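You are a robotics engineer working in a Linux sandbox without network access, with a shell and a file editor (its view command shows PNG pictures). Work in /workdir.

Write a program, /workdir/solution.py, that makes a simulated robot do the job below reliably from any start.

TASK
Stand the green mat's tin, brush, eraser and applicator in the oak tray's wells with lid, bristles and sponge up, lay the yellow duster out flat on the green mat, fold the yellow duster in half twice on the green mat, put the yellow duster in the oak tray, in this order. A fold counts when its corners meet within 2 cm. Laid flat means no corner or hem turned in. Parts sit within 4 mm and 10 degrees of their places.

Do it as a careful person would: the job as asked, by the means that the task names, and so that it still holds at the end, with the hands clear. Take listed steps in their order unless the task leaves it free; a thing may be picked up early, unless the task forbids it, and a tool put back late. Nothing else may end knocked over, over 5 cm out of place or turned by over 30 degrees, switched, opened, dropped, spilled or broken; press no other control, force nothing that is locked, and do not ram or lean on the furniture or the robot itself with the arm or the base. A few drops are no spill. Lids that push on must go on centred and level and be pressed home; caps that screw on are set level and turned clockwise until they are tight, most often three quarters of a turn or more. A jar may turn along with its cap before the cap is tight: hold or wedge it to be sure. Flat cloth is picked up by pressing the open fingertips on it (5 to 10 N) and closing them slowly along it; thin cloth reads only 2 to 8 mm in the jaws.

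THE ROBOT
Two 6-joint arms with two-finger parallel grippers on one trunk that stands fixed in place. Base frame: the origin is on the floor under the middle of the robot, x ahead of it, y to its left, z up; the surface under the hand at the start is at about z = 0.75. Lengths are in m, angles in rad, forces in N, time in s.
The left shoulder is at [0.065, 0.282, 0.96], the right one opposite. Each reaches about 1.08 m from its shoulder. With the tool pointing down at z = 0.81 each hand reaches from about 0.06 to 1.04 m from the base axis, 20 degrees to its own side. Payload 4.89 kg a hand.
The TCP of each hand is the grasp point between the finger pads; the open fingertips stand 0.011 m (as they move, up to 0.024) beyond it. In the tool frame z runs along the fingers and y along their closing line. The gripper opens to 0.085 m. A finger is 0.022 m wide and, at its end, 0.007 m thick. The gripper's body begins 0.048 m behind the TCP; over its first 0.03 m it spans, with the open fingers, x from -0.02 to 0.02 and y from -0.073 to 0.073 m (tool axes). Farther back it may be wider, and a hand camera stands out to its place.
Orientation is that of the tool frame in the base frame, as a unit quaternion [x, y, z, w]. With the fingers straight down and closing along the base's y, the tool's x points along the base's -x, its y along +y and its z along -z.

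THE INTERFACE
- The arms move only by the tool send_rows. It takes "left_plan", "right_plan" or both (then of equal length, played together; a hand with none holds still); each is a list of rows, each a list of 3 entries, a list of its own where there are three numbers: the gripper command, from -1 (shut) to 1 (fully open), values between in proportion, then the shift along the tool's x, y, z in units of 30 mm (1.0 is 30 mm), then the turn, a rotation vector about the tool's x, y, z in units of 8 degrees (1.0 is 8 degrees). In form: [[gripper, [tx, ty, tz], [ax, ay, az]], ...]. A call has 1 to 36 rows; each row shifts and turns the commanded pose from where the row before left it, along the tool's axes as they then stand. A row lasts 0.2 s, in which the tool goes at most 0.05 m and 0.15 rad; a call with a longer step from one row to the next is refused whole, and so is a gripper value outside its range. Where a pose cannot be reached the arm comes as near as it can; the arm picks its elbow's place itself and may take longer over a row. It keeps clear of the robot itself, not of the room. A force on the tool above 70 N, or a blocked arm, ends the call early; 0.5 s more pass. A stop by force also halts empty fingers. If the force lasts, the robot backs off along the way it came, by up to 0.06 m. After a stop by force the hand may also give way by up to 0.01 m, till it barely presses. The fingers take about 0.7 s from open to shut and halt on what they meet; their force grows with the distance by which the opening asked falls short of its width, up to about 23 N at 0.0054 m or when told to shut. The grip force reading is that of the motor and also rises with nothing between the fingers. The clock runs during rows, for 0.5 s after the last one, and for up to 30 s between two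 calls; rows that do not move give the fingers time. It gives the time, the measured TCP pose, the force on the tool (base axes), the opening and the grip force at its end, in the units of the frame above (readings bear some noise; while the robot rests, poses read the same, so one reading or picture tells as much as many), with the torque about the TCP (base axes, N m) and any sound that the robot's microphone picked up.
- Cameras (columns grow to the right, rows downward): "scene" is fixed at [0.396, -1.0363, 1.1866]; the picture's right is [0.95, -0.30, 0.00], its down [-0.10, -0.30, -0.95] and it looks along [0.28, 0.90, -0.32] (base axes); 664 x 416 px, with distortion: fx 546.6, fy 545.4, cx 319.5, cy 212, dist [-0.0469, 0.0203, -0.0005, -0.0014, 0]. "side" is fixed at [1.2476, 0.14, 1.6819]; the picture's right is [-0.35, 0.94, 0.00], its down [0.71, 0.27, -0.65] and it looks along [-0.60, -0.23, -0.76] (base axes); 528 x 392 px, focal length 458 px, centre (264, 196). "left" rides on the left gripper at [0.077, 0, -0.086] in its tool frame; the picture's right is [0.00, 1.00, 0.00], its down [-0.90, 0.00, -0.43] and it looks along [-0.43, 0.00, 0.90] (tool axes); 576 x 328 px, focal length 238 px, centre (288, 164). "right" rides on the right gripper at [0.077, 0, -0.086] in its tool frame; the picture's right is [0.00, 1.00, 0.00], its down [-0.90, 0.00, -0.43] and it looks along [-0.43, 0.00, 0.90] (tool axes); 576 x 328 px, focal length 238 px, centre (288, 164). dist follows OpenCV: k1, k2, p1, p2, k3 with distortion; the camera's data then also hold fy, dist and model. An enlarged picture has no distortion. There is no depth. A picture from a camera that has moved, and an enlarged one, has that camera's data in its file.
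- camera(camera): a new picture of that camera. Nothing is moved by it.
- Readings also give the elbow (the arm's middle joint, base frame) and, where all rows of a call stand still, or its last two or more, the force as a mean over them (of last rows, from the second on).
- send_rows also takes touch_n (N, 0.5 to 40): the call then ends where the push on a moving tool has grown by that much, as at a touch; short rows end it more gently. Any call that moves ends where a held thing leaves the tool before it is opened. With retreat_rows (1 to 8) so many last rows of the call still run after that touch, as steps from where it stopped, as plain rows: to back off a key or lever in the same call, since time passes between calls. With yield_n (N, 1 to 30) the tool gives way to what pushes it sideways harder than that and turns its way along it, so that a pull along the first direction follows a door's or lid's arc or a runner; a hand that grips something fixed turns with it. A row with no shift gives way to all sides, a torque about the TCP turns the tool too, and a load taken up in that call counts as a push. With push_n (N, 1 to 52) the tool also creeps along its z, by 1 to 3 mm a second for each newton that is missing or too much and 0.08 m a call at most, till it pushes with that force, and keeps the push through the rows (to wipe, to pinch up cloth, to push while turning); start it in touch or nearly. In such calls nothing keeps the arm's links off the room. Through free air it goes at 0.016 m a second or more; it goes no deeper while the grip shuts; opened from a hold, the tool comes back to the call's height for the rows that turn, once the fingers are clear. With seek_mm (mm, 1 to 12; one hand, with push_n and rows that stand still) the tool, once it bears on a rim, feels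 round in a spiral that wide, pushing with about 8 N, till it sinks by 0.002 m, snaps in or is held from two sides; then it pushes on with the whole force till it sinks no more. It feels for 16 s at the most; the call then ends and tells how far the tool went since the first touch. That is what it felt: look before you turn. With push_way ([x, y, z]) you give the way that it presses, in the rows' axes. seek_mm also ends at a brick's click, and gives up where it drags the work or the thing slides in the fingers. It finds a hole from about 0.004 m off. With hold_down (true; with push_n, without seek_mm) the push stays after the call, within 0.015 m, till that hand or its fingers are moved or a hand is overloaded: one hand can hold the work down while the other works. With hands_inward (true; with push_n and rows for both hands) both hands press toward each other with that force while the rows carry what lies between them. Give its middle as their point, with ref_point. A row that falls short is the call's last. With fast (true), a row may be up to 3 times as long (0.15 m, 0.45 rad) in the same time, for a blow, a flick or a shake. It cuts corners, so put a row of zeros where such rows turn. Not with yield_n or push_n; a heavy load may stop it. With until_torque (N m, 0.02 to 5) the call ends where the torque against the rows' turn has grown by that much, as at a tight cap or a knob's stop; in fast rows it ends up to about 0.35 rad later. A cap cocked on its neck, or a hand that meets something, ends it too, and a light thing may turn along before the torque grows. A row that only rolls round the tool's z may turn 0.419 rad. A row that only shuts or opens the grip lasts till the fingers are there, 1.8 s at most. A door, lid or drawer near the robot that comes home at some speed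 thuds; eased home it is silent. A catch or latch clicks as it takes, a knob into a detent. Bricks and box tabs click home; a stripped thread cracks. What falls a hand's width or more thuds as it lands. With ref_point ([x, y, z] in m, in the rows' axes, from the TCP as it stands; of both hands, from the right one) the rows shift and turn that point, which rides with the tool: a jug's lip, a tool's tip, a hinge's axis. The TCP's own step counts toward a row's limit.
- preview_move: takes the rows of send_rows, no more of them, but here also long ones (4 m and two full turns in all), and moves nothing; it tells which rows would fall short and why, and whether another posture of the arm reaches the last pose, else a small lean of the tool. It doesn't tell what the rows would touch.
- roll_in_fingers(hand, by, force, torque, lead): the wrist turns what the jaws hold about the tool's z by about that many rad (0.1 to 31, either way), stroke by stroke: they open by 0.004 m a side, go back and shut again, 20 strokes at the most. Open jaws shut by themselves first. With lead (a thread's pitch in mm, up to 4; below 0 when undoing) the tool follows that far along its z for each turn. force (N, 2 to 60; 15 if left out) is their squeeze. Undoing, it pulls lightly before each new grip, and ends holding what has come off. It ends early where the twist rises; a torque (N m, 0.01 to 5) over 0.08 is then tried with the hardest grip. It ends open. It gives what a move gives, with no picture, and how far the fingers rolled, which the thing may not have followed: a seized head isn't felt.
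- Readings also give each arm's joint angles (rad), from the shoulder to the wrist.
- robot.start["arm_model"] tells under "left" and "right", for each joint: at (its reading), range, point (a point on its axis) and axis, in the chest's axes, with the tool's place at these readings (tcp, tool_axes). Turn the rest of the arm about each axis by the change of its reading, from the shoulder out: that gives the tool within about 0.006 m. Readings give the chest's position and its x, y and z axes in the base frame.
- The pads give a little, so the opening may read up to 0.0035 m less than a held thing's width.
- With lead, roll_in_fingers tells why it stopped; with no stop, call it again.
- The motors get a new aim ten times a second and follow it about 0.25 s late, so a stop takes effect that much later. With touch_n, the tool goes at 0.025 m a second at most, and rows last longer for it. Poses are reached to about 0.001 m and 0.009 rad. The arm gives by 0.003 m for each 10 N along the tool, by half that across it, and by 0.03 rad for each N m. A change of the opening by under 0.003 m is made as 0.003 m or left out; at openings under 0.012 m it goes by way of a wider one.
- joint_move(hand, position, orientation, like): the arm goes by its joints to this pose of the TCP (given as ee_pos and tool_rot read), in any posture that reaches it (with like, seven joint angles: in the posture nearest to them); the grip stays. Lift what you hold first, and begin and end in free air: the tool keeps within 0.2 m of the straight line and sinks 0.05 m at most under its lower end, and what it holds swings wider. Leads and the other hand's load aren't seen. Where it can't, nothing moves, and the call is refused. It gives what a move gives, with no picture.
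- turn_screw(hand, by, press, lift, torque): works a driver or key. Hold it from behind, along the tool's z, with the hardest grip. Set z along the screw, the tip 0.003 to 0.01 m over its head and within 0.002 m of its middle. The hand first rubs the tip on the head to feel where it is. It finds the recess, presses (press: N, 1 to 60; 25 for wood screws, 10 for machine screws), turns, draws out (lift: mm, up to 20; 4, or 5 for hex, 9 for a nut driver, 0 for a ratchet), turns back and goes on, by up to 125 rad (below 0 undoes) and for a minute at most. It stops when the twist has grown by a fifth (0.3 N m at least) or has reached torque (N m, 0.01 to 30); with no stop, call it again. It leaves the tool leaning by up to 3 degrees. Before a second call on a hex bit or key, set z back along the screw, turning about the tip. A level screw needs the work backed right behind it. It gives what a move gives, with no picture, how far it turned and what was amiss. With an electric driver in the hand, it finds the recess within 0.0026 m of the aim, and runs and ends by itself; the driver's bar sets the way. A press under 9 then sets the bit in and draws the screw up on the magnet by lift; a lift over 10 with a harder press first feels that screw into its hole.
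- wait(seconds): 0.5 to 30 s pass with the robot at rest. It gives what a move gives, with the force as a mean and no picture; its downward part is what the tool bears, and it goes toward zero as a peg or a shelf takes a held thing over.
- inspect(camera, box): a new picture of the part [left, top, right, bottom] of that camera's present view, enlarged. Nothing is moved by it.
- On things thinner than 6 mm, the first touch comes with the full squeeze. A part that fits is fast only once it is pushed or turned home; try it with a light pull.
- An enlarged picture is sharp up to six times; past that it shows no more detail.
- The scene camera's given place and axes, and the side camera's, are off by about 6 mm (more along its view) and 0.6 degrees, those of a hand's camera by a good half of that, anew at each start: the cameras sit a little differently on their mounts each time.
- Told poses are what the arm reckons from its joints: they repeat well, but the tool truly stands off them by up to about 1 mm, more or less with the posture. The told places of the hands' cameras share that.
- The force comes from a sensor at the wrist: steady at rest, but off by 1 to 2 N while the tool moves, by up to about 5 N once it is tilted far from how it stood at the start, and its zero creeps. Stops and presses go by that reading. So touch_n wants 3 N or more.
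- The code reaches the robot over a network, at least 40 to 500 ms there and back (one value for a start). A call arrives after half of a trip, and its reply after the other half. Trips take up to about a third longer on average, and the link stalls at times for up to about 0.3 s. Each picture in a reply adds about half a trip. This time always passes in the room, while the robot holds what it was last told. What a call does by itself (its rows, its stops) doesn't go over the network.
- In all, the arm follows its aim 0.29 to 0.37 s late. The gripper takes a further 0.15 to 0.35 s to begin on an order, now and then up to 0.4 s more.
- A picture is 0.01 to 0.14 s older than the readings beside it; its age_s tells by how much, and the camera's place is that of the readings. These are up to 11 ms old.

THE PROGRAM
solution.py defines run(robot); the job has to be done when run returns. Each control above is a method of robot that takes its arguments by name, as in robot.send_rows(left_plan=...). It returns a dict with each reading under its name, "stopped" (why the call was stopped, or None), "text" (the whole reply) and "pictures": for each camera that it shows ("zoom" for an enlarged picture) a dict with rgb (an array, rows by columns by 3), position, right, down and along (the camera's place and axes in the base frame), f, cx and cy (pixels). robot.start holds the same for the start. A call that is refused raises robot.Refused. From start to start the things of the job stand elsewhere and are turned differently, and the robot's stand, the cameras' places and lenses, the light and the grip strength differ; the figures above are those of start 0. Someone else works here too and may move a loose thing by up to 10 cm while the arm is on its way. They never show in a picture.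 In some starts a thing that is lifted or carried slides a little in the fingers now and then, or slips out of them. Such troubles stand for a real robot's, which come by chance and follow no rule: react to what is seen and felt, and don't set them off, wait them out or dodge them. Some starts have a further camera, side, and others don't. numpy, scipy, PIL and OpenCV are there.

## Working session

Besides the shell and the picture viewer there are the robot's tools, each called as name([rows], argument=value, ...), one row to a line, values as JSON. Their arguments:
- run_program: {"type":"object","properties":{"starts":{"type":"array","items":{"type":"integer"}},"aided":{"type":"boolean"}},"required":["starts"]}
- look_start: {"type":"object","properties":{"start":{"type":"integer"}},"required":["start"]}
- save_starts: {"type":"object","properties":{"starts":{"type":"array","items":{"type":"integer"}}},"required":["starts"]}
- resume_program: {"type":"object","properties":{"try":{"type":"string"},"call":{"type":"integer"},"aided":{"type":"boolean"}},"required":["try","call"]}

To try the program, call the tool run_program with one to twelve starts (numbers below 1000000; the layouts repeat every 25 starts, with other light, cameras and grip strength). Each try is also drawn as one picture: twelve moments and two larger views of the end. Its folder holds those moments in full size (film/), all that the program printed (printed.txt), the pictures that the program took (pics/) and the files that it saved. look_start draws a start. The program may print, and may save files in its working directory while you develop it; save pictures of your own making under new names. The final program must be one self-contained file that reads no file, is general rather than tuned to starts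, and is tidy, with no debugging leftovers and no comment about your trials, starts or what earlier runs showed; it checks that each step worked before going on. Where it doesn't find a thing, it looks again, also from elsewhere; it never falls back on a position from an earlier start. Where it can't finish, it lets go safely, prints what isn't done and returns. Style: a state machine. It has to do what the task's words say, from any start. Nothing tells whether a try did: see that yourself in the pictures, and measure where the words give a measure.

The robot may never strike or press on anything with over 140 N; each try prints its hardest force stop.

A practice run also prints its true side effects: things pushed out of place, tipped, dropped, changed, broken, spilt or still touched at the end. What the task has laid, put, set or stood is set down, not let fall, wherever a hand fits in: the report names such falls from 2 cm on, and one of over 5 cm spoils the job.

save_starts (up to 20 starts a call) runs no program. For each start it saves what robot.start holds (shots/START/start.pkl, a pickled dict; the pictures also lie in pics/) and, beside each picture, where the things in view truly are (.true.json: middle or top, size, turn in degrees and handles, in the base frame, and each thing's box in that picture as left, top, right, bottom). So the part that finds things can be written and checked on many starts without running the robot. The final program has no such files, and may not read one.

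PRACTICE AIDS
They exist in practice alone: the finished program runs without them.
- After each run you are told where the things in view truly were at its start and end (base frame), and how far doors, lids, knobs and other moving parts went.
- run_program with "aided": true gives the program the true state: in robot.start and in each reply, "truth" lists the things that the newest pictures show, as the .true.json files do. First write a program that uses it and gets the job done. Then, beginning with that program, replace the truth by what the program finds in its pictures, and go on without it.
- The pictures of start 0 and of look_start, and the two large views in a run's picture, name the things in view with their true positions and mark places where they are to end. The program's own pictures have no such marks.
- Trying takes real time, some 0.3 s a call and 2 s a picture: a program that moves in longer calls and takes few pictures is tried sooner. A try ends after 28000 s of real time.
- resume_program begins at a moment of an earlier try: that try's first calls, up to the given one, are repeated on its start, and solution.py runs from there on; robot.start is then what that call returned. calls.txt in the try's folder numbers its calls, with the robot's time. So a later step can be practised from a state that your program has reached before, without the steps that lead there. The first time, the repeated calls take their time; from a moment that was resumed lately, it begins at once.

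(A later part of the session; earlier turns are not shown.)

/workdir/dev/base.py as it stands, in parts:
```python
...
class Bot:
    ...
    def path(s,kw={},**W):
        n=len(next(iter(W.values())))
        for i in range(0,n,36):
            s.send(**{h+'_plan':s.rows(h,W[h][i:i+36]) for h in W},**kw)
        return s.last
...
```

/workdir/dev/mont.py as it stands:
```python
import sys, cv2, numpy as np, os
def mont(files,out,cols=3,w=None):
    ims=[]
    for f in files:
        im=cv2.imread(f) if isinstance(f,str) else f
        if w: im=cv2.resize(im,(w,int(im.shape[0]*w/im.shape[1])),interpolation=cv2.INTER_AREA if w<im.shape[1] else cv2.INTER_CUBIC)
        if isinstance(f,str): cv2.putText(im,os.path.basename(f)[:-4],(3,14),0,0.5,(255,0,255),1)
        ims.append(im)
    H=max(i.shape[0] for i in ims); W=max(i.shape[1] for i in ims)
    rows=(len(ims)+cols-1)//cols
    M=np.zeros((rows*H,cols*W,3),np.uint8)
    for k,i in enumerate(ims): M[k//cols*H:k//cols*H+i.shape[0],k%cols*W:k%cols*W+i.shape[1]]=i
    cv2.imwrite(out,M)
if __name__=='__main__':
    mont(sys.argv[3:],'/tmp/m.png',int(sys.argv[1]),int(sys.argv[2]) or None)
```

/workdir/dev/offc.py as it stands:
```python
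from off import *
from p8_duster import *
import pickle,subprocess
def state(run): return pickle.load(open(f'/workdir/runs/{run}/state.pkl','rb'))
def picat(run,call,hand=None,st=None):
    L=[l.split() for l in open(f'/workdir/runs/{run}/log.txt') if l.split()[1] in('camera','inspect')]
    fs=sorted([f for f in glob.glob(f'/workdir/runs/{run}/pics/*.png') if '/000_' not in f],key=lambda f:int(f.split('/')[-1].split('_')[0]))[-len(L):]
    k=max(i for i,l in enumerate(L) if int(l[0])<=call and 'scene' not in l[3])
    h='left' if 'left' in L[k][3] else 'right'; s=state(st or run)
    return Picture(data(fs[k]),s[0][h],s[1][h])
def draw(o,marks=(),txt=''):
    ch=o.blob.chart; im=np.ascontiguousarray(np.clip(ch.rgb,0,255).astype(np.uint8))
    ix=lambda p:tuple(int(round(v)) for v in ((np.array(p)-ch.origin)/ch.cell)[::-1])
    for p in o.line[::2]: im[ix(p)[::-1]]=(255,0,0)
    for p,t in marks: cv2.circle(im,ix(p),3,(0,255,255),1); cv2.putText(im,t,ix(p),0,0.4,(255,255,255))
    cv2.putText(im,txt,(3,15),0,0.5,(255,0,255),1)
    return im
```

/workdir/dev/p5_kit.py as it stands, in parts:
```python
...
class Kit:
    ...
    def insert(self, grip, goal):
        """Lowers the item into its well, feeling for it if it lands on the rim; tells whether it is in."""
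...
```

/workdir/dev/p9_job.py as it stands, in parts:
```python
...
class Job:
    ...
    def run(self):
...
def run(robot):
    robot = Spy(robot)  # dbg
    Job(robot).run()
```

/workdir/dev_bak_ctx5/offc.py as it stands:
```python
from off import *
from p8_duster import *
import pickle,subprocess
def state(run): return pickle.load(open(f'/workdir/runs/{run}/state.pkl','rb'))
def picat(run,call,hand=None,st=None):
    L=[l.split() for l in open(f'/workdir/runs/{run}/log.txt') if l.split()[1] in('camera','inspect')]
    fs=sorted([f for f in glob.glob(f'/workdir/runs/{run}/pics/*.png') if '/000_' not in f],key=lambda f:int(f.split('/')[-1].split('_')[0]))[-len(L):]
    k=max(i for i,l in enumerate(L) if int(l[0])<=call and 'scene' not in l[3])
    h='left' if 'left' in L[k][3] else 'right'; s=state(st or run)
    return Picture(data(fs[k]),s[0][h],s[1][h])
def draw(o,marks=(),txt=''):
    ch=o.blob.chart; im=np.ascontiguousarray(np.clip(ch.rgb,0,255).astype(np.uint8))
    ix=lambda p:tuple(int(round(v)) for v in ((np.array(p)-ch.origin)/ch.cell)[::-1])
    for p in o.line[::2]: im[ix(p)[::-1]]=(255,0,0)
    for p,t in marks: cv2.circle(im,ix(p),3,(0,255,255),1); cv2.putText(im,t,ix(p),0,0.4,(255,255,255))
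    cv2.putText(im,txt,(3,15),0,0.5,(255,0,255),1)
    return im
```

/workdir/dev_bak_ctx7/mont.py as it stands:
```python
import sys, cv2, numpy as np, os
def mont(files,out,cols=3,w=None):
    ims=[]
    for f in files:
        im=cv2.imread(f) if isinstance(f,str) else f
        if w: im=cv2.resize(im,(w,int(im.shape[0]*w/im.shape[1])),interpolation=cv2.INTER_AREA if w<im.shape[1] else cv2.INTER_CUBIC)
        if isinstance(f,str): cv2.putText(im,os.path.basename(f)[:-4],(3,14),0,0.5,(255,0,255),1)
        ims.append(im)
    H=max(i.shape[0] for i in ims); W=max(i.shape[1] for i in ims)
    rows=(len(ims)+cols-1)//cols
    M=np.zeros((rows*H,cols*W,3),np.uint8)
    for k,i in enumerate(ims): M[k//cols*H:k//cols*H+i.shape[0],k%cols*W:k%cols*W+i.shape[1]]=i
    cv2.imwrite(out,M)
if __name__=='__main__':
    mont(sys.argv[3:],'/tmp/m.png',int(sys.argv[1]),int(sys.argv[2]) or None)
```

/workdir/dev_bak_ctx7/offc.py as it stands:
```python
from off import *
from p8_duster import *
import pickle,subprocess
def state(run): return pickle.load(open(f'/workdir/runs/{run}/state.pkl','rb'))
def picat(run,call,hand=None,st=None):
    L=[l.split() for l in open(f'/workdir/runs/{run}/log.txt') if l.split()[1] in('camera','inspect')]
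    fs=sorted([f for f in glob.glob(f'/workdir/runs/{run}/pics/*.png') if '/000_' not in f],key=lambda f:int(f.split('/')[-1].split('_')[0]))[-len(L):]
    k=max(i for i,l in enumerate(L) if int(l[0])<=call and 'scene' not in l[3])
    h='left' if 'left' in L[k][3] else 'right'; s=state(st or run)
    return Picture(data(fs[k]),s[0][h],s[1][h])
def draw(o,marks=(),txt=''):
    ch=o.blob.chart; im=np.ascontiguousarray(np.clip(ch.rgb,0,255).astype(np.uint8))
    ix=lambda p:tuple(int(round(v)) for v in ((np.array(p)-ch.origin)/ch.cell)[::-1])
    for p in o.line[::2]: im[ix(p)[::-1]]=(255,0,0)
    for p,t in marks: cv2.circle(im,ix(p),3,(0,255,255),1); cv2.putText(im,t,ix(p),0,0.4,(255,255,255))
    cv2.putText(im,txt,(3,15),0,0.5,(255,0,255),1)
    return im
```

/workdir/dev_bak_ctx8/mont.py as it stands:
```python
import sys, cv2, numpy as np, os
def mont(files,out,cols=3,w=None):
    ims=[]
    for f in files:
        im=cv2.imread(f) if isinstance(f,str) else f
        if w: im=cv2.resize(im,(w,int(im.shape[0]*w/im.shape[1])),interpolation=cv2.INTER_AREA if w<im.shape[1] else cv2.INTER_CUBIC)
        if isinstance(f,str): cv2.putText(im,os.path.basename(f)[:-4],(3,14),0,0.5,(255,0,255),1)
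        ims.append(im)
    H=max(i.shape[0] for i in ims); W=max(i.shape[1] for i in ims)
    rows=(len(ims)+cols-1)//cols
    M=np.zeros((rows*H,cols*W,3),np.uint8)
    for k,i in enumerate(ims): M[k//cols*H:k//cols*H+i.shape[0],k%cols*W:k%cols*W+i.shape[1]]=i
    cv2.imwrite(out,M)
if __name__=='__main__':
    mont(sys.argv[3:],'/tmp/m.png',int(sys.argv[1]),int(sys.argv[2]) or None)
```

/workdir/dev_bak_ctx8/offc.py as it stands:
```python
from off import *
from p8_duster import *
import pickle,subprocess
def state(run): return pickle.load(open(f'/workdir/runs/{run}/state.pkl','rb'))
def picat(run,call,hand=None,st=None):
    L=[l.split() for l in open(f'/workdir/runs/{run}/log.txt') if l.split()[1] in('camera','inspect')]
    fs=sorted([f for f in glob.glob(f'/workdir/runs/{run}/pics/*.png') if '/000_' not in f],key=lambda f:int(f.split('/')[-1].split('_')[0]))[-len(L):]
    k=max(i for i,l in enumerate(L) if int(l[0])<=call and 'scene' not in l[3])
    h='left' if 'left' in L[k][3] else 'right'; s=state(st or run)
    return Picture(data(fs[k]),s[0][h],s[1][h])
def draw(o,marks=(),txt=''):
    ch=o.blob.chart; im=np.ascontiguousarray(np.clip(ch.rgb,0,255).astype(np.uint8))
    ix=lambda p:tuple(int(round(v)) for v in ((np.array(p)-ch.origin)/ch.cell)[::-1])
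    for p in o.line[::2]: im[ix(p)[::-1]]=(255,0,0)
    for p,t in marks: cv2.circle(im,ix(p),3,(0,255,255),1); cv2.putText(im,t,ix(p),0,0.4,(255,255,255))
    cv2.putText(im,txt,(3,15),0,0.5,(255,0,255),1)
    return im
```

```bash
cd /workdir/runs; for s in 12 20 23; do echo "=== $s"; sed -n '/STATE prepare/,$p' 071_start$s/notes.txt | cut -c1-200 | grep -v " hem \| tip \|STATE\|calibrate\|TRUTH hanging\|TRUTH heap\|stretch" | sed 's/d01 12 23 30 02 13/d/' ; done
```

```text
=== 12
150 t=249 pick left [0.6013 0.3024] -1.783
157 t=262 pinched 0 [[left 0.036 0 0]] [0]
163 t=276 pinched 1 [[left 0.044 0 0.0029]] [0.0021]
173 t=296 length 0.3569
187 t=326 box [0.7289 -0.2377] 4.568 [163.7 247.3] corners [[-36.44 24.24] [-73.13 20.21] [17.87 -88.79] [25.99 54.84]] fill 0.9304
188 t=326    TRUTH box [[603 -83 760] [811 -211 760] [753 -379 767] [833 -201 762]] open 0.44 top 0.789 d [244 178 195 259 332 24]
188 t=326 lay False [-0.09196 -0.12] 15 0.2614
195 t=346 pinched 0 [[left 0.044 0 0] [right 0.044 0 0.004]] [0 0.0025]
199 t=353 pinched 1 [[left 0.054 0 0]] [0]
199 t=353 SETBACK the duster is not in the fingers
200 t=353    TRUTH setback [[611 -82 760] [797 -211 785] [764 -389 763] [814 -210 775]] open 0.4 top 0.81 d [228 182 186 240 343 20]
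206 t=363 box [0.7294 -0.2464] -1.635 [151.1 241.7] corners [[-58.96 21.53] [-40.02 21.51] [8.731 -79.43] [46.45 43.48]] fill 0.9744
207 t=363    TRUTH box [[611 -82 760] [799 -202 759] [764 -389 763] [815 -207 759]] open 0.41 top 0.79 d [223 190 189 239 343 17]
207 t=363 lay False [-0.09196 -0.12] 15 0.2577
214 t=379 pinched 0 [[left 0.044 0 0] [right 0.044 0 0.0036]] [0 0.0032]
218 t=387 pinched 1 [[left 0.054 0 0]] [0]
218 t=387 SETBACK the duster is not in the fingers
219 t=387    TRUTH setback [[609 -87 760] [781 -221 786] [793 -380 763] [798 -223 768]] open 0.37 top 0.816 d [220 161 157 233 346 25]
225 t=397 box [0.7285 -0.2409] 7.541 [133.7 245.3] corners [[-51.49 18.42] [-26.57 23.55] [-22.13 -58.33] [27.45 45.28]] fill 0.9632
226 t=397    TRUTH box [[609 -87 760] [781 -217 765] [793 -380 764] [798 -222 759]] open 0.37 top 0.796 d [216 163 158 232 346 19]
226 t=397 lay False [-0.09196 -0.12] 15 0.3155
232 t=416 pinched 0 [[left 0.036 0 0.0032] [right 0.044 0 0.0032]] [0.0032 0.0032]
235 t=423    TRUTH hang [[849 -56 1047] [926 -204 889] [953 -364 1065] [928 -224 879]] open 0.24 top 1.071 d [230 239 234 250 326 22]
241 t=439 box [0.669 -0.2744] 24.34 [156.4 215.4] corners [[41.42 68.89] [-0.9248 -56.31] [-16.94 64] [1.055 55.89]] fill 1
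242 t=439    TRUTH box [[539 -160 740] [751 -256 768] [644 -477 778] [766 -263 769]] open 0.4 top 0.791 d [234 246 246 251 336 17]
245 t=443 pick right [0.6357 -0.4715] 2.004
252 t=462 pinched 0 [[right 0.036 0 0.0021]] [0.0021]
262 t=484 length 0.3611
276 t=517 box [0.7511 -0.2449] 26.7 [166.7 239.2] corners [[20.62 82.53] [12.43 -87.27] [-24.97 68.52] [-9.664 68.37]] fill 1.022
277 t=517    TRUTH box [[619 -102 765] [851 -210 770] [749 -473 768] [837 -199 773]] open 0.48 top 0.787 d [256 282 288 239 393 18]
277 t=517 lay False [-0.09196 -0.12] 15 0.27
283 t=536 pinched 0 [[left 0.036 0 0.0065] [right 0.044 0 0.0025]] [0.0021 0.0025]
287 t=546    TRUTH hang [[857 -71 1044] [870 -115 799] [933 -374 812] [934 -332 1024]] open 0.1 top 1.065 d [249 267 216 273 389 319]
293 t=563 box [0.7009 -0.2722] 11.04 [259.1 277.8] corners [[-14.59 -2.961] [-0.8371 5.828] [-8.005 -11.5] [15.03 -6.264]] fill 1.012
294 t=563    TRUTH box [[541 -151 744] [795 -125 770] [858 -389 760] [648 -396 769]] open 0.83 top 0.782 d [257 272 210 269 397 308]
294 t=563 lay False [-0.09196 -0.12] 15 0.272
300 t=582 pinched 0 [[left 0.044 0.03 0.0047] [right 0.044 0 0.0025]] [0.0021 0.0025]
304 t=592    TRUTH hang [[837 -49 825] [873 -76 1050] [938 -348 1039] [914 -314 804]] open 0.09 top 1.063 d [229 280 239 277 381 345]
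313 t=611 box [0.6937 -0.2438] 19.51 [259.7 292.5] corners [[5.495 4.125] [-5.508 -13.82] [-9.133 1.144] [-14.29 -8.486]] fill 0.9946
314 t=611    TRUTH box [[759 -64 766] [550 -156 770] [641 -422 760] [856 -325 764]] open 0.86 top 0.77 d [228 281 236 278 377 350]
314 t=611 lay False [-0.09196 -0.12] 15 0.2804
320 t=630 pinched 0 [[left 0.044 0 0.0068] [right 0.044 0 0.0036]] [0.0025 0.0025]
324 t=640    TRUTH hang [[873 -65 1037] [858 -89 813] [920 -363 815] [945 -348 1024]] open 0.09 top 1.06 d [226 281 211 292 375 345]
330 t=656 box [0.6991 -0.2676] 14.89 [250.1 294.3] corners [[-0.6793 0.7509] [-0.2926 -3.591] [-4.928 -7.196] [-4.223 3.714]] fill 0.9995
331 t=656    TRUTH box [[572 -146 761] [779 -103 769] [858 -375 760] [652 -422 769]] open 0.84 top 0.778 d [212 283 211 287 366 343]
331 t=656 lay True [-0.045 -0.1] 0 0.2847
337 t=675 pinched 0 [[left 0.036 0 0.0029] [right 0.036 0 0.0025]] [0.0025 0.0025]
341 t=684    TRUTH hang [[933 -90 783] [936 -113 1055] [947 -390 1048] [942 -376 784]] open 0.08 top 1.061 d [273 277 264 286 401 378]
347 t=700 box [0.7581 -0.2385] 0.9785 [291.6 296.0] corners [[-9.459 0.3062] [-5.473 -7.447] [-2.809 0.7652] [-7.183 -7.104]] fill 0.9939
348 t=700    TRUTH box [[900 -86 762] [615 -107 764] [635 -388 770] [902 -374 766]] open 0.96 top 0.774 d [286 282 267 288 402 392]
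371 t=746 box [0.7571 -0.2387] 0.8701 [293.7 295.7] corners [[-5.917 1.362] [-3.754 -6.712] [-2.795 1.101] [-10.84 -5.195]] fill 0.997
372 t=746    TRUTH box [[901 -86 761] [618 -108 759] [624 -389 774] [903 -376 764]] open 0.96 top 0.774 d [284 281 279 290 411 391]
372 t=746 strip [-0.04 -0.07] -0.2
378 t=765 pinched 0 [[right 0.04 0 0.0044] [left 0.04 0 0.0036]] [0.0021 0.0021]
381 t=771    TRUTH hang [[588 -312 793] [603 -323 795] [881 -388 800] [873 -372 792]] open 0.1 top 0.936 d [19 286 20 291 303 274]
385 t=779    TRUTH strip [[601 -247 762] [617 -248 762] [901 -290 778] [888 -305 761]] open 0.51 top 0.781 d [16 288 26 293 303 277]
387 t=788 flag [0.6504 -0.2035 0.9157] [0.6266 -0.1939 0.809]
389 t=788    TRUTH flag [[624 -181 789] [626 -206 794] [880 -270 780] [872 -286 762]] open 0.3 top 0.928 d [26 262 25 271 271 261]
391 t=792 clamp [0.6474 -0.1988 0.7972] 0.0021
393 t=792    TRUTH clamp [[622 -193 789] [635 -196 798] [879 -272 780] [871 -286 762]] open 0.28 top 0.928 d [16 256 24 267 269 255]
396 t=800    TRUTH hang [[493 -273 1077] [500 -261 1070] [527 -241 793] [510 -250 796]] open 0.07 top 1.084 d [16 279 19 282 288 274]
398 t=808    TRUTH hover [[698 -272 858] [706 -262 852] [614 -263 760] [618 -257 767]] open 0.28 top 0.864 d [14 130 10 122 129 122]
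399 t=808 resting [0.6164 -0.2588] [0.6243 -0.1156] [-14.07 -62.77] [-6.216 80.36] 0.1433
400 t=811 down [0.6396 -0.1305 0.7747] [0.6473 -0.2516 0.7775]
401 t=811    TRUTH down [[631 -263 792] [640 -252 787] [614 -263 760] [618 -257 767]] open 0.26 top 0.799 d [15 39 10 29 36 30]
406 t=820 taut 0 4.457 [150.9 149.4]
407 t=820    TRUTH taut [[618 -258 770] [632 -257 767] [614 -263 760] [618 -257 767]] open 0.26 top 0.775 d [14 20 10 3 12 14]
410 t=823 box [0.6914 -0.1941] -2.97 [151.0 149.6] corners [[-1.778 -2.663] [-0.9852 -2.017] [-3.514 -0.1607] [-0.9924 -1.91]] fill 0.999
411 t=823    TRUTH box [[618 -258 770] [632 -257 767] [614 -263 760] [618 -257 767]] open 0.26 top 0.775 d [14 20 10 3 12 14]
414 t=829 tray left [862.7 75.27] -0.0002309 0.4854
421 t=848 fold pinched right 0.0025 [0.7326 -0.1982 0.768]
421 t=848 sled right 1.571 0.3538 [0.04135 -0.001889]
422 t=848    TRUTH pinched [[616 -258 770] [638 -256 766] [614 -263 760] [615 -257 766]] open 0.23 top 0.787 d [22 26 9 4 11 23]
425 t=861    TRUTH in [[993 18 775] [983 48 769] [1002 16 766] [999 20 773]] open 0.23 top 0.821 d [32 37 9 7 13 32]
430 t=871 box [0.923 0.07922] 6.642 [148.0 149.8] corners [[-0.5187 -1.521] [-2.89 -3.68] [-2.104 1.986] [-5.992 -5.912]] fill 0.9955
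431 t=871    TRUTH box [[995 15 777] [985 45 770] [1002 15 765] [1000 18 773]] open 0.25 top 0.788 d [32 35 9 7 14 31]
=== 20
150 t=257 pick left [0.6183 0.2291] 0.7882
157 t=274 pinched 0 [[left 0.036 0 0.0024]] [0.0024]
168 t=302 length 0.3359
179 t=330 box [0.6719 -0.4076] -13.97 [138.3 154.6] corners [[9.23 52.28] [28.24 52.12] [83.57 81.49] [56.2 99.26]] fill 2.123
180 t=330    TRUTH box [[861 -289 760] [593 -204 760] [832 -315 760] [739 -554 763]] open 0.52 top 0.791 d [281 264 256 292 39 379]
180 t=330 lay False [-0.08359 -0.135] 19.65 0.2791
186 t=350 pinched 0 [[left 0.044 0 0.0035] [right 0.044 0 0.0053]] [0.0024 0.002]
190 t=360    TRUTH hang [[949 -443 1037] [860 -172 1036] [928 -254 862] [937 -410 796]] open 0.13 top 1.067 d [285 204 170 244 258 347]
196 t=376 box [0.6987 -0.3776] 24.28 [252.2 259.9] corners [[4.76 7.308] [7.221 -9.433] [-4.717 -15.24] [-12.74 15.63]] fill 1.008
197 t=376    TRUTH box [[660 -544 762] [564 -273 752] [773 -270 761] [871 -435 760]] open 0.75 top 0.78 d [288 209 192 237 296 347]
197 t=376 lay False [-0.08359 -0.135] 19.65 0.2885
204 t=394 pinched 0 [[left 0.044 0 0.0029] [right 0.044 0 0]] [0.002 0]
208 t=407 pinched 1 [[right 0.054 0 0.0029]] [0.0029]
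212 t=415    TRUTH hang [[932 -445 1075] [848 -169 1040] [892 -244 913] [937 -394 852]] open 0.15 top 1.075 d [291 154 168 229 261 306]
218 t=432 box [0.672 -0.3933] 16.56 [201.2 238.7] corners [[12.07 15.26] [19.43 -23.25] [-14.57 -12.15] [-12.42 28.27]] fill 1.047
219 t=432    TRUTH box [[601 -554 761] [543 -274 753] [723 -322 760] [817 -451 760]] open 0.58 top 0.794 d [286 186 160 239 262 326]
219 t=432 lay False [-0.08359 -0.135] 19.65 0.2833
225 t=450 pinched 0 [[left 0.044 0 0.0035] [right 0.044 0 0.002]] [0.0029 0.002]
229 t=460    TRUTH hang [[940 -443 1019] [837 -183 1018] [886 -232 958] [932 -365 876]] open 0.14 top 1.079 d [280 92 163 163 226 250]
235 t=477 box [0.6548 -0.385] 28.96 [185.6 241.7] corners [[15.82 8.086] [11.96 -17.23] [-12.76 9.74] [-24.01 3.733]] fill 1.061
236 t=477    TRUTH box [[670 -539 760] [562 -274 752] [685 -280 762] [798 -426 760]] open 0.55 top 0.776 d [286 124 185 171 259 281]
236 t=477 lay False [-0.08359 -0.135] 19.65 0.2355
242 t=497 pinched 0 [[left 0.044 0 0.0055] [right 0.044 0 0.004]] [0.0015 0.002]
246 t=508    TRUTH hang [[937 -436 798] [811 -196 800] [851 -238 1074] [943 -431 1035]] open 0.09 top 1.074 d [271 280 217 237 350 358]
252 t=524 box [0.7092 -0.3728] 20.49 [264.6 265.2] corners [[1.081 -2.63] [-4.328 -2.409] [-8.688 -3.242] [-0.5579 -11.75]] fill 0.9954
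253 t=524    TRUTH box [[876 -451 760] [770 -216 759] [536 -340 733] [657 -533 764]] open 0.8 top 0.789 d [258 266 230 234 359 337]
253 t=524 lay False [-0.08359 -0.135] 19.65 0.258
259 t=545 pinched 0 [[left 0.044 0.27 0.0059] [right 0.044 0 0.002]] [0.002 0.002]
263 t=554    TRUTH hang [[951 -422 1026] [847 -182 1041] [873 -182 789] [943 -442 809]] open 0.11 top 1.059 d [262 253 270 218 346 361]
269 t=571 box [0.7011 -0.3575] 18.87 [254.2 294.8] corners [[1.045 -4.896] [-4.508 0.05952] [0.2552 -3.247] [3.502 -11.17]] fill 0.9982
270 t=571    TRUTH box [[666 -520 761] [551 -279 770] [776 -181 765] [867 -459 760]] open 0.86 top 0.776 d [267 245 293 210 356 364]
276 t=578 pick right [0.8515 -0.4515] 2.701
284 t=592 pinched 0 [[right 0.036 0 0]] [0]
290 t=604 pinched 1 [[right 0.044 0 0.002]] [0.002]
300 t=626 length 0.3231
315 t=654 length 0.3467
326 t=682 box [0.7227 -0.3382] -30.7 [245.7 229.2] corners [[41.03 -84.63] [7.396 56.99] [-11.47 6.973] [29.68 -29.19]] fill 0.9432
327 t=682    TRUTH box [[883 -290 760] [651 -203 760] [808 -301 767] [751 -548 769]] open 0.6 top 0.791 d [248 185 253 290 76 359]
330 t=688 pick left [0.6377 -0.2321] 0
337 t=708 pinched 0 [[left 0.05 0 0.0024]] [0.0024]
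347 t=729 length 0.3256
362 t=760 length 0.3619
373 t=788 box [0.6737 -0.3553] -28.4 [165.1 156.7] corners [[47.73 5.325] [79.62 60.37] [71.18 74.04] [54.93 42.06]] fill 1.855
374 t=788    TRUTH box [[884 -294 760] [611 -183 763] [835 -300 769] [751 -553 765]] open 0.55 top 0.788 d [295 253 267 291 50 396]
374 t=788 lay False [-0.08359 -0.135] 19.65 0.293
380 t=808 pinched 0 [[left 0.044 0 0.0024] [right 0.044 0 0.0029]] [0.0024 0.0024]
383 t=816    TRUTH hang [[949 -445 1037] [845 -176 1025] [859 -167 851] [919 -421 801]] open 0.12 top 1.067 d [289 175 266 239 346 340]
389 t=833 box [0.686 -0.3677] 31.51 [247.6 282.1] corners [[18.06 -4.258] [-4.695 2.095] [-10.54 12.22] [-34.68 2.372]] fill 1.014
390 t=833    TRUTH box [[660 -547 761] [558 -278 752] [704 -178 763] [864 -429 760]] open 0.8 top 0.782 d [288 177 298 236 372 341]
390 t=833 lay True [-0.003588 -0.13] 19.65 0.2965
397 t=854 pinched 0 [[left 0.036 0 0.0064] [right 0.036 0 0]] [0.0015 0]
401 t=862 pinched 1 [[right 0.044 0 0.0088]] [0.0024]
404 t=870    TRUTH hang [[1009 -472 811] [919 -199 781] [912 -166 1057] [1033 -427 1036]] open 0.1 top 1.067 d [289 278 288 231 404 361]
410 t=887 box [0.8038 -0.3825] 13.03 [257.3 297.1] corners [[-11.03 -2.855] [-6.304 0.1334] [1.21 -2.244] [6.872 -1.672]] fill 1
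411 t=887    TRUTH box [[958 -501 760] [900 -210 760] [665 -260 764] [752 -533 763]] open 0.87 top 0.776 d [297 240 287 208 379 355]
411 t=887 lay False [-0.08359 -0.135] 19.65 0.2944
417 t=907 pinched 0 [[left 0.044 0.12 0.0015] [right 0.044 0 0.0064]] [0.0015 0.0015]
420 t=914    TRUTH hang [[928 -457 783] [836 -180 768] [836 -162 1046] [932 -428 1045]] open 0.09 top 1.058 d [292 279 283 264 406 384]
426 t=930 box [0.7241 -0.3679] 16.82 [291.8 296.0] corners [[-7.952 -4.538] [-4.773 -1.065] [-2.494 -0.2008] [-2.977 -11.64]] fill 0.9961
427 t=930    TRUTH box [[904 -469 760] [821 -183 760] [543 -274 742] [633 -538 771]] open 0.98 top 0.771 d [298 293 280 280 411 402]
427 t=930 lay True [-0.003588 -0.13] 19.65 0.2947
433 t=949 pinched 0 [[left 0.036 0.36 0.0035] [right 0.036 0 0.0035]] [0.002 0.002]
436 t=957    TRUTH hang [[1018 -440 1048] [923 -160 1037] [937 -165 776] [1003 -433 794]] open 0.09 top 1.059 d [296 261 277 255 395 374]
=== 23
169 t=272 pick left [0.5427 0.116] 0.67
176 t=288 pinched 0 [[left 0.036 0 0.0027]] [0.0015]
187 t=309 length 0.3435
198 t=334 box [0.6423 -0.4219] -10.88 [136.9 257.2] corners [[-16.17 39.14] [29.93 46.36] [86.3 -17.06] [64.83 7.55]] fill 1.406
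199 t=334    TRUTH box [[816 -341 760] [537 -262 760] [778 -386 760] [705 -614 760]] open 0.56 top 0.791 d [290 271 239 295 59 390]
199 t=334 lay False [-0.03665 -0.135] 25 0.2898
205 t=353 pinched 0 [[left 0.044 0 0.002] [right 0.044 0 0.002]] [0.002 0.002]
209 t=362    TRUTH hang [[952 -479 1035] [828 -221 1028] [834 -217 819] [937 -471 810]] open 0.11 top 1.07 d [286 209 274 226 359 349]
215 t=378 box [0.6921 -0.4326] 28.58 [253.2 292.9] corners [[-4.426 -4.518] [-2.564 1.959] [-5.189 0.6992] [-3.586 -0.9258]] fill 0.9988
216 t=378    TRUTH box [[678 -605 760] [551 -345 777] [729 -244 760] [873 -505 760]] open 0.84 top 0.779 d [290 205 298 219 365 360]
216 t=378 lay True [-0.03275 -0.1] 5 0.2956
222 t=397 pinched 0 [[left 0.036 0.24 0.0025] [right 0.036 0 0.002]] [0.0025 0.002]
225 t=404    TRUTH hang [[902 -514 782] [871 -228 779] [891 -220 1038] [915 -515 1047]] open 0.08 top 1.06 d [288 260 296 265 390 395]
231 t=420 box [0.7143 -0.384] 5.264 [297.9 296.6] corners [[-6.002 1.967] [-4.922 -1.541] [-2.926 -1.281] [-9.109 0.3522]] fill 0.9961
232 t=420    TRUTH box [[873 -518 760] [848 -223 760] [566 -250 775] [590 -544 775]] open 0.99 top 0.775 d [296 284 295 285 408 412]
255 t=462 box [0.714 -0.3837] 5.258 [298.8 296.7] corners [[0.2201 2.158] [-5.165 -1.03] [-3.586 -0.1378] [-0.04074 0.471]] fill 0.9999
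256 t=462    TRUTH box [[873 -518 760] [848 -223 760] [555 -252 770] [583 -545 771]] open 1 top 0.771 d [296 295 294 291 415 417]
256 t=462 strip [-0.018 -0.07] -0.2
262 t=481 pinched 0 [[right 0.04 0 0.002] [left 0.04 0.15 0.0053]] [0.002 0.002]
265 t=489    TRUTH hang [[844 -518 789] [555 -468 790] [551 -472 796] [842 -530 794]] open 0.09 top 0.935 d [293 8 297 13 297 294]
269 t=497    TRUTH strip [[855 -456 760] [565 -396 765] [566 -396 767] [859 -452 772]] open 0.51 top 0.78 d [296 2 298 13 295 299]
271 t=505 flag [0.6172 -0.3506 0.9152] [0.5937 -0.342 0.809]
273 t=505    TRUTH flag [[839 -440 760] [591 -324 786] [571 -353 790] [842 -437 769]] open 0.31 top 0.925 d [275 35 284 10 283 276]
275 t=514 clamp [0.6157 -0.346 0.7979] 0.0025
277 t=514    TRUTH clamp [[838 -440 760] [594 -340 781] [584 -340 785] [840 -437 769]] open 0.28 top 0.925 d [265 11 274 10 274 265]
280 t=522    TRUTH hang [[459 -401 786] [437 -420 1076] [436 -417 1083] [472 -414 795]] open 0.08 top 1.085 d [291 8 290 20 298 283]
282 t=530    TRUTH hover [[558 -416 761] [642 -420 858] [640 -416 864] [572 -432 760]] open 0.29 top 0.867 d [128 7 125 21 132 121]
283 t=530 resting [0.5745 -0.345] [0.5606 -0.2854] [0 0] [-13.93 59.64] 0.06125
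283 t=530 SETBACK the strip's end did not come to lie straight
284 t=530    TRUTH setback [[558 -416 761] [642 -420 858] [640 -416 864] [572 -432 760]] open 0.29 top 0.867 d [128 7 125 21 132 121]
294 t=554 box [0.6634 -0.3681] 36.66 [122.6 212.0] corners [[6.528 -45.87] [31.26 3.425] [-36.18 12.57] [-20.31 16.94]] fill 1.042
295 t=554    TRUTH box [[734 -338 760] [558 -292 762] [559 -291 763] [678 -359 760]] open 0.31 top 0.792 d [182 2 137 60 181 137]
295 t=554 lay False [-0.03665 -0.135] 25 0.2321
301 t=573 pinched 0 [[left 0.044 0 0.0035] [right 0.044 0 0.006]] [0.002 0.0027]
305 t=582    TRUTH hang [[945 -429 989] [889 -334 877] [818 -220 1017] [905 -429 918]] open 0.17 top 1.072 d [157 194 247 81 246 105]
311 t=599 box [0.6535 -0.4868] -2.762 [188.2 192.4] corners [[-70.48 7.811] [-49.31 19.96] [15.67 -15.83] [49.75 27.16]] fill 1.048
312 t=599    TRUTH box [[694 -561 760] [769 -412 760] [525 -355 759] [755 -513 760]] open 0.42 top 0.799 d [167 251 279 78 266 102]
312 t=599 lay False [-0.03665 -0.135] 25 0.2595
318 t=619 pinched 0 [[left 0.036 0.12 0.0027] [right 0.044 0 0.0025]] [0.002 0.0025]
322 t=630    TRUTH hang [[939 -437 796] [943 -466 1032] [822 -233 1029] [854 -211 815]] open 0.11 top 1.071 d [238 263 217 242 331 346]
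328 t=646 box [0.6921 -0.4234] 28.98 [260.0 286.5] corners [[-0.8214 -1.774] [5.969 -8.66] [3.353 -8.872] [-18.91 -12.75]] fill 0.9938
329 t=646    TRUTH box [[877 -476 762] [670 -590 767] [534 -362 761] [744 -240 760]] open 0.83 top 0.788 d [236 266 243 271 361 358]
329 t=646 lay False [-0.03665 -0.135] 25 0.269
335 t=666 pinched 0 [[left 0.044 0.27 0.0045] [right 0.044 0 0.0045]] [0.002 0.002]
339 t=676    TRUTH hang [[950 -471 1033] [919 -468 798] [805 -234 803] [834 -207 1025]] open 0.09 top 1.058 d [237 260 226 288 361 356]
345 t=693 box [0.7044 -0.4207] 25.15 [267.1 292.8] corners [[-0.1918 1.164] [-1.611 -7.083] [-8.177 -12.55] [2.742 2.95]] fill 0.9982
346 t=693    TRUTH box [[671 -599 767] [884 -491 760] [761 -246 760] [547 -335 768]] open 0.9 top 0.774 d [239 274 232 292 364 371]
346 t=693 lay False [-0.03665 -0.135] 25 0.2969
353 t=713 pinched 0 [[left 0.044 0.03 0.0027] [right 0.044 0 0]] [0.0015 0]
357 t=727 pinched 1 [[right 0.054 0 0.0025]] [0.0025]
360 t=734    TRUTH hang [[939 -488 1060] [911 -493 847] [859 -287 776] [823 -225 1053]] open 0.14 top 1.06 d [215 224 286 288 357 349]
366 t=749 box [0.7086 -0.4533] 19.19 [258.1 276.1] corners [[-9.687 2.67] [-18.36 4.777] [18.27 -26.26] [7.734 13.16]] fill 1.031
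367 t=749    TRUTH box [[642 -627 760] [851 -542 763] [812 -299 760] [530 -357 759]] open 0.83 top 0.789 d [226 246 288 292 369 371]
367 t=749 lay False [-0.03665 -0.135] 25 0.2932
373 t=769 pinched 0 [[left 0.044 0.12 0.0067] [right 0.044 0 0.0105]] [0.0015 0.0105]
376 t=776    TRUTH hang [[933 -483 1026] [927 -477 875] [854 -255 809] [829 -220 1002]] open 0.13 top 1.074 d [151 243 198 284 325 303]
382 t=792 box [0.6927 -0.449] 14.92 [233.2 293.3] corners [[-5.372 2.453] [-9.562 -8.891] [-2.955 -3.791] [15.82 -4.334]] fill 1.001
383 t=792    TRUTH box [[681 -598 760] [830 -553 760] [765 -280 760] [564 -326 765]] open 0.77 top 0.778 d [156 281 206 296 329 350]
389 t=798 pick right [0.5418 -0.3505] -0.1536
396 t=814 pinched 0 [[right 0.036 0 0.0027]] [0.0027]
406 t=837 length 0.3576
420 t=864 box [0.64 -0.4424] -0.8636 [128.3 246.1] corners [[-10.15 48.36] [3.034 44.06] [91.02 -24.71] [59.29 26.19]] fill 1.469
421 t=864    TRUTH box [[798 -348 760] [517 -291 755] [752 -390 761] [681 -598 759]] open 0.53 top 0.783 d [287 255 220 276 62 348]
421 t=864 lay False [-0.03665 -0.135] 25 0.2843
427 t=881 pinched 0 [[left 0.044 0 0.002] [right 0.044 0 0.002]] [0.002 0.002]
431 t=891    TRUTH hang [[953 -478 1036] [838 -222 1030] [830 -215 831] [929 -443 800]] open 0.11 top 1.071 d [281 199 250 240 355 332]
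437 t=906 box [0.6934 -0.4249] 31.67 [251.7 290.4] corners [[10.11 -4.551] [-6.679 0.3956] [-10.07 1.355] [-3.574 3.125]] fill 1
438 t=906    TRUTH box [[677 -606 760] [552 -342 771] [718 -242 767] [871 -481 761]] open 0.82 top 0.778 d [292 194 284 231 366 348]
438 t=906 lay True [-0.03275 -0.1] 5 0.2939
444 t=921 pinched 0 [[left 0.036 0.18 0.002] [right 0.036 0 0.002]] [0.002 0.002]
447 t=928    TRUTH hang [[920 -519 791] [878 -243 780] [893 -227 1039] [914 -510 1048]] open 0.07 top 1.063 d [279 260 284 257 384 380]
453 t=944 box [0.7142 -0.3894] 3.837 [290.2 296.0] corners [[-4.857 -4.232] [-4.99 -0.9231] [-0.8176 -1.148] [-8.286 -2.788]] fill 0.9949
454 t=944    TRUTH box [[865 -529 760] [849 -233 760] [572 -257 775] [592 -539 775]] open 0.97 top 0.775 d [296 278 283 274 400 400]
477 t=986 box [0.7105 -0.3915] 4.721 [292.5 293.9] corners [[-5.976 2.193] [-5.962 0.7009] [0.9918 -0.9654] [0.7295 -5.08]] fill 0.9977
478 t=986    TRUTH box [[863 -529 760] [847 -234 760] [556 -264 771] [588 -548 774]] open 0.96 top 0.774 d [295 293 286 276 406 407]
```

```bash
cd /workdir/dev
cat pa.py; ls ../runs/071_start7/pics | tail -12; python3 pa.py 3 640 071_start7:361,381 071_start19:306,326 071_start12:409,429
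```

```text
import sys; sys.path.insert(0,'/workdir/dev')
from offc import *
ims=[]
for a in sys.argv[3:]:
    run,calls=a.split(':')
    for c in calls.split(','):
        p=picat(run,int(c)); im=np.ascontiguousarray(np.clip(p.rgb,0,255).astype(np.uint8)); cv2.putText(im,f'{run[9:]}:{c}',(3,18),0,0.7,(255,0,255),2); ims.append(im)
show(ims,int(sys.argv[1]),int(sys.argv[2]))
404_scene.json
404_scene.png
407_zoom.json
407_zoom.png
415_scene.json
415_scene.png
418_scene.json
418_scene.png
423_zoom.json
423_zoom.png
424_scene.json
424_scene.png
```

View /tmp/m.png

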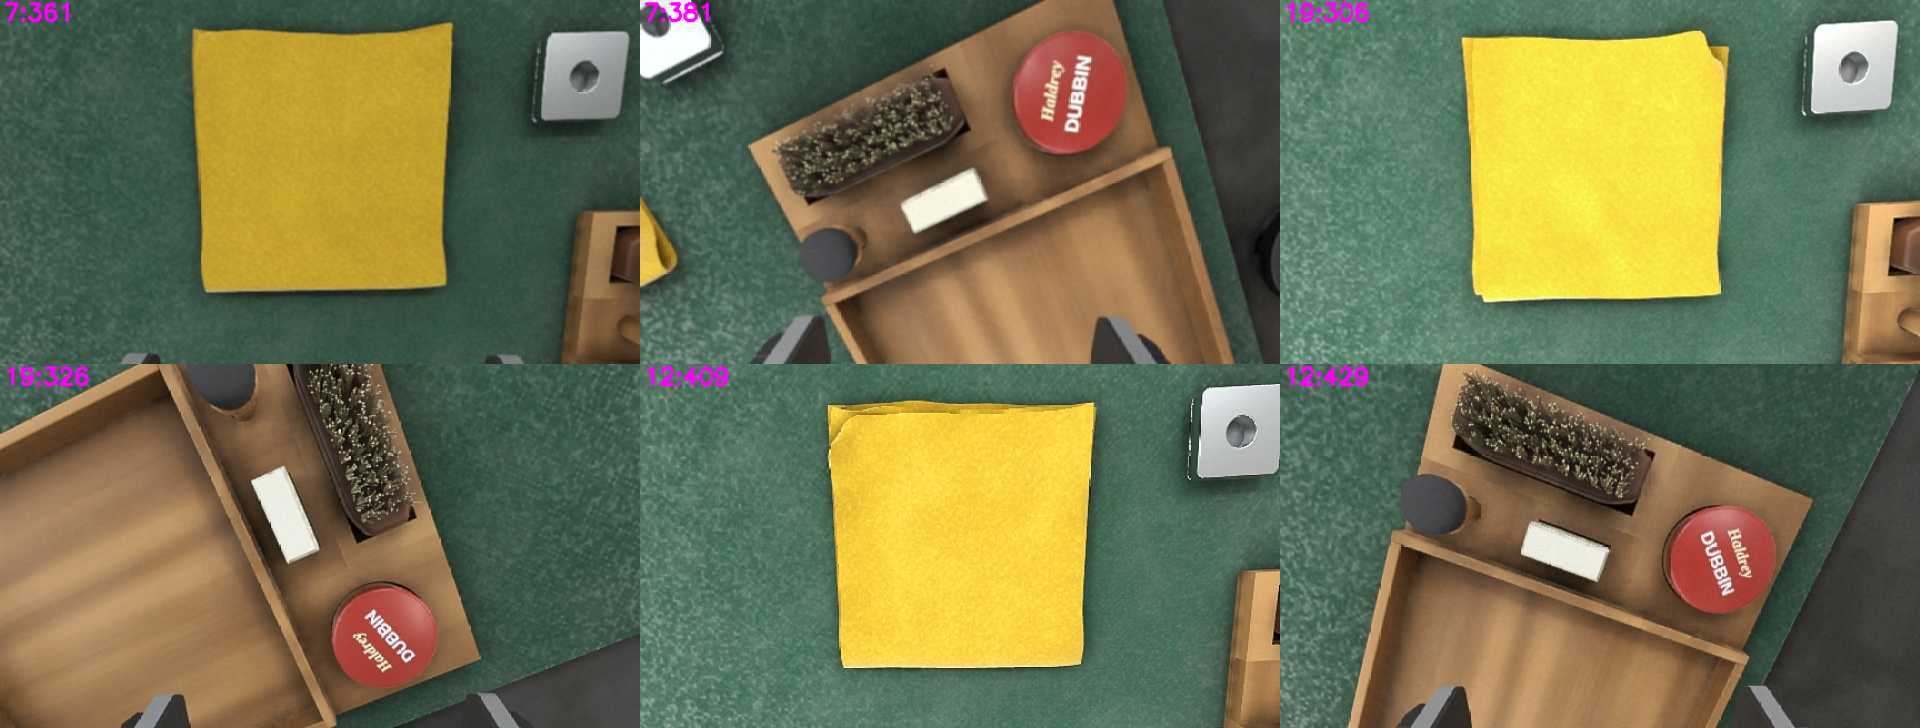

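```bash
cd /workdir/runs; f=""; for s in 7 19 12; do f="$f $(ls 071_start$s/pics/*zoom.png | tail -1)"; done; for s in 7 19 12; do f="$f $(ls 071_start$s/pics/*scene.png | tail -2 | head -1)"; done; python3 ../dev/mont.py 3 640 $f; cat ../dev/offc.py | head -40; head -3 071_start7/calls.txt; tail -5 071_start7/calls.txt
```

```text
from off import *
from p8_duster import *
import pickle,subprocess
def state(run): return pickle.load(open(f'/workdir/runs/{run}/state.pkl','rb'))
def picat(run,call,hand=None,st=None):
    L=[l.split() for l in open(f'/workdir/runs/{run}/log.txt') if l.split()[1] in('camera','inspect')]
    fs=sorted([f for f in glob.glob(f'/workdir/runs/{run}/pics/*.png') if '/000_' not in f],key=lambda f:int(f.split('/')[-1].split('_')[0]))[-len(L):]
    k=max(i for i,l in enumerate(L) if int(l[0])<=call and 'scene' not in l[3])
    h='left' if 'left' in L[k][3] else 'right'; s=state(st or run)
    return Picture(data(fs[k]),s[0][h],s[1][h])
def draw(o,marks=(),txt=''):
    ch=o.blob.chart; im=np.ascontiguousarray(np.clip(ch.rgb,0,255).astype(np.uint8))
    ix=lambda p:tuple(int(round(v)) for v in ((np.array(p)-ch.origin)/ch.cell)[::-1])
    for p in o.line[::2]: im[ix(p)[::-1]]=(255,0,0)
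    for p,t in marks: cv2.circle(im,ix(p),3,(0,255,255),1); cv2.putText(im,t,ix(p),0,0.4,(255,255,255))
    cv2.putText(im,txt,(3,15),0,0.5,(255,0,255),1)
    return im
1 1.7 s send_rows
2 4.4 s send_rows
3 4.7 s camera
381 806.5 s send_rows
382 806.9 s inspect
383 807.4 s camera
384 808.8 s send_rows
385 812.5 s send_rows
```

View /tmp/m.png

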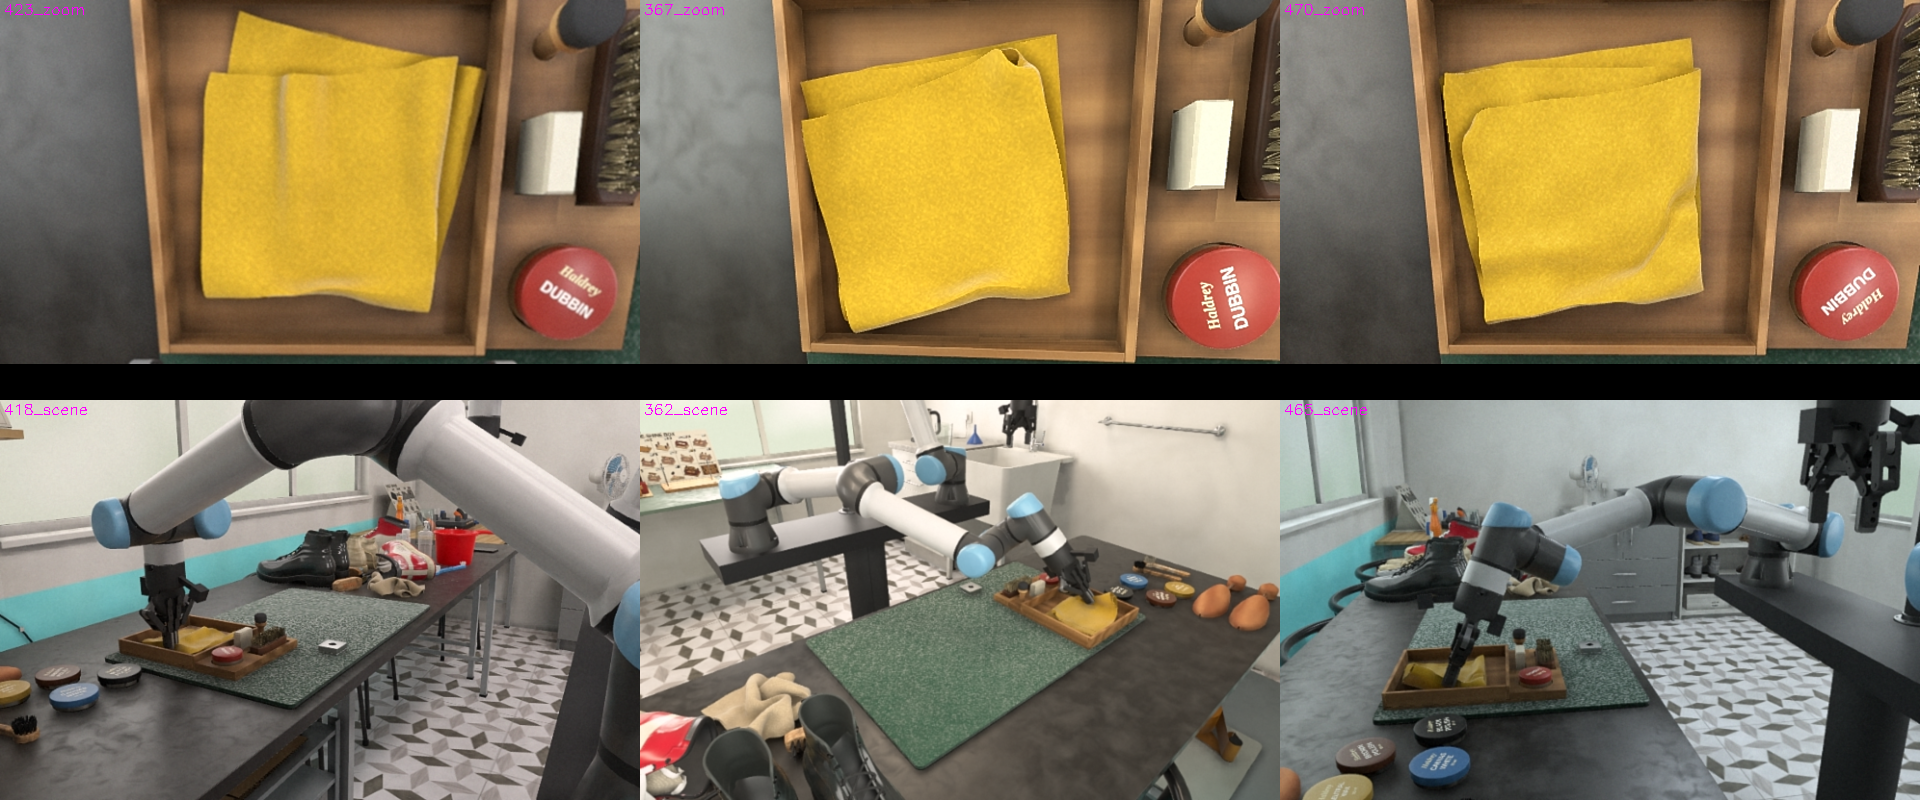

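```bash
cd /workdir/dev; cat > pb.py <<'E'
"""pb.py COLS WIDTH RUN:tag[:from-to] ... : hand picture before each note line with the tag ('box'), or scene picture at TRUTH lines ('@hang')"""
import sys,glob,re; sys.path.insert(0,'/workdir/dev')
import cv2,numpy as np
def pics(run):
    L=[l.split() for l in open(f'/workdir/runs/{run}/log.txt') if l.split()[1] in('camera','inspect')]
    fs=sorted([f for f in glob.glob(f'/workdir/runs/{run}/pics/*.png') if '/000_' not in f],key=lambda f:int(f.split('/')[-1].split('_')[0]))
    fs=[f for f in fs]
    return L,fs
ims=[]
W=int(sys.argv[2]); C=int(sys.argv[1])
for a in sys.argv[3:]:
    p=a.split(':'); run=p[0]; lo,hi=map(int,p[2].split('-')) if len(p)>2 else (0,99999)
    L,fs=pics(run); fs=fs[-len(L):]
    for l in open(f'/workdir/runs/{run}/notes.txt'):
        w=l.split(); n=int(w[0])
        if not lo<=n<=hi: continue
        for tag in p[1].split(','):
            if tag[0]=='@' and w[2]=='TRUTH' and w[3]==tag[1:]: k=max(i for i,x in enumerate(L) if int(x[0])<=n)
            elif w[2]==tag: k=max(i for i,x in enumerate(L) if int(x[0])<=n and 'scene' not in x[3] and 'side' not in x[3])
            else: continue
            im=cv2.imread(fs[k])
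            if tag[0]=='@':
                hsv=cv2.cvtColor(im,cv2.COLOR_BGR2HSV); m=cv2.morphologyEx(cv2.inRange(hsv,(20,130,90),(32,255,255)),cv2.MORPH_OPEN,np.ones((3,3)))
                c,lab,st,cen=cv2.connectedComponentsWithStats(m)
                if c>1:
                    j=1+st[1:,4].argmax(); cx,cy=cen[j]; h=max(70,int(max(st[j,2]/1.75,st[j,3])*0.7)); w2=int(h*1.756)
                    im=cv2.getRectSubPix(im,(2*w2,2*h),(cx,cy))
            im=cv2.resize(im,(W,W*328//576),interpolation=cv2.INTER_CUBIC if im.shape[1]<W else cv2.INTER_AREA); cv2.putText(im,f'{run[9:]}:{n} {tag}',(3,16),0,0.55,(255,0,255),2); ims.append(im)
while len(ims)%C: ims.append(ims[0]*0)
cv2.imwrite('/tmp/m.png',np.vstack([np.hstack(ims[i:i+C]) for i in range(0,len(ims),C)]))
E
python3 pb.py 4 480 071_start20:box,@hang:170-275; grep -c . ../runs/071_start20/log.txt; ls ../runs/071_start20/pics/*.png | wc -l; grep -c "camera\|inspect" ../runs/071_start20/log.txt; ls ../runs/071_start20/pics/*.png | sed -n '1,12p;100,112p'
```

```text
441
105
101
../runs/071_start20/pics/000_left.png
../runs/071_start20/pics/000_right.png
../runs/071_start20/pics/000_scene.png
../runs/071_start20/pics/000_side.png
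../runs/071_start20/pics/003_left.png
../runs/071_start20/pics/004_right.png
../runs/071_start20/pics/008_left.png
../runs/071_start20/pics/012_left.png
../runs/071_start20/pics/016_zoom.png
../runs/071_start20/pics/020_zoom.png
../runs/071_start20/pics/023_zoom.png
../runs/071_start20/pics/027_zoom.png
../runs/071_start20/pics/450_zoom.png
../runs/071_start20/pics/451_scene.png
../runs/071_start20/pics/460_scene.png
../runs/071_start20/pics/466_zoom.png
../runs/071_start20/pics/467_scene.png
../runs/071_start20/pics/476_scene.png
```

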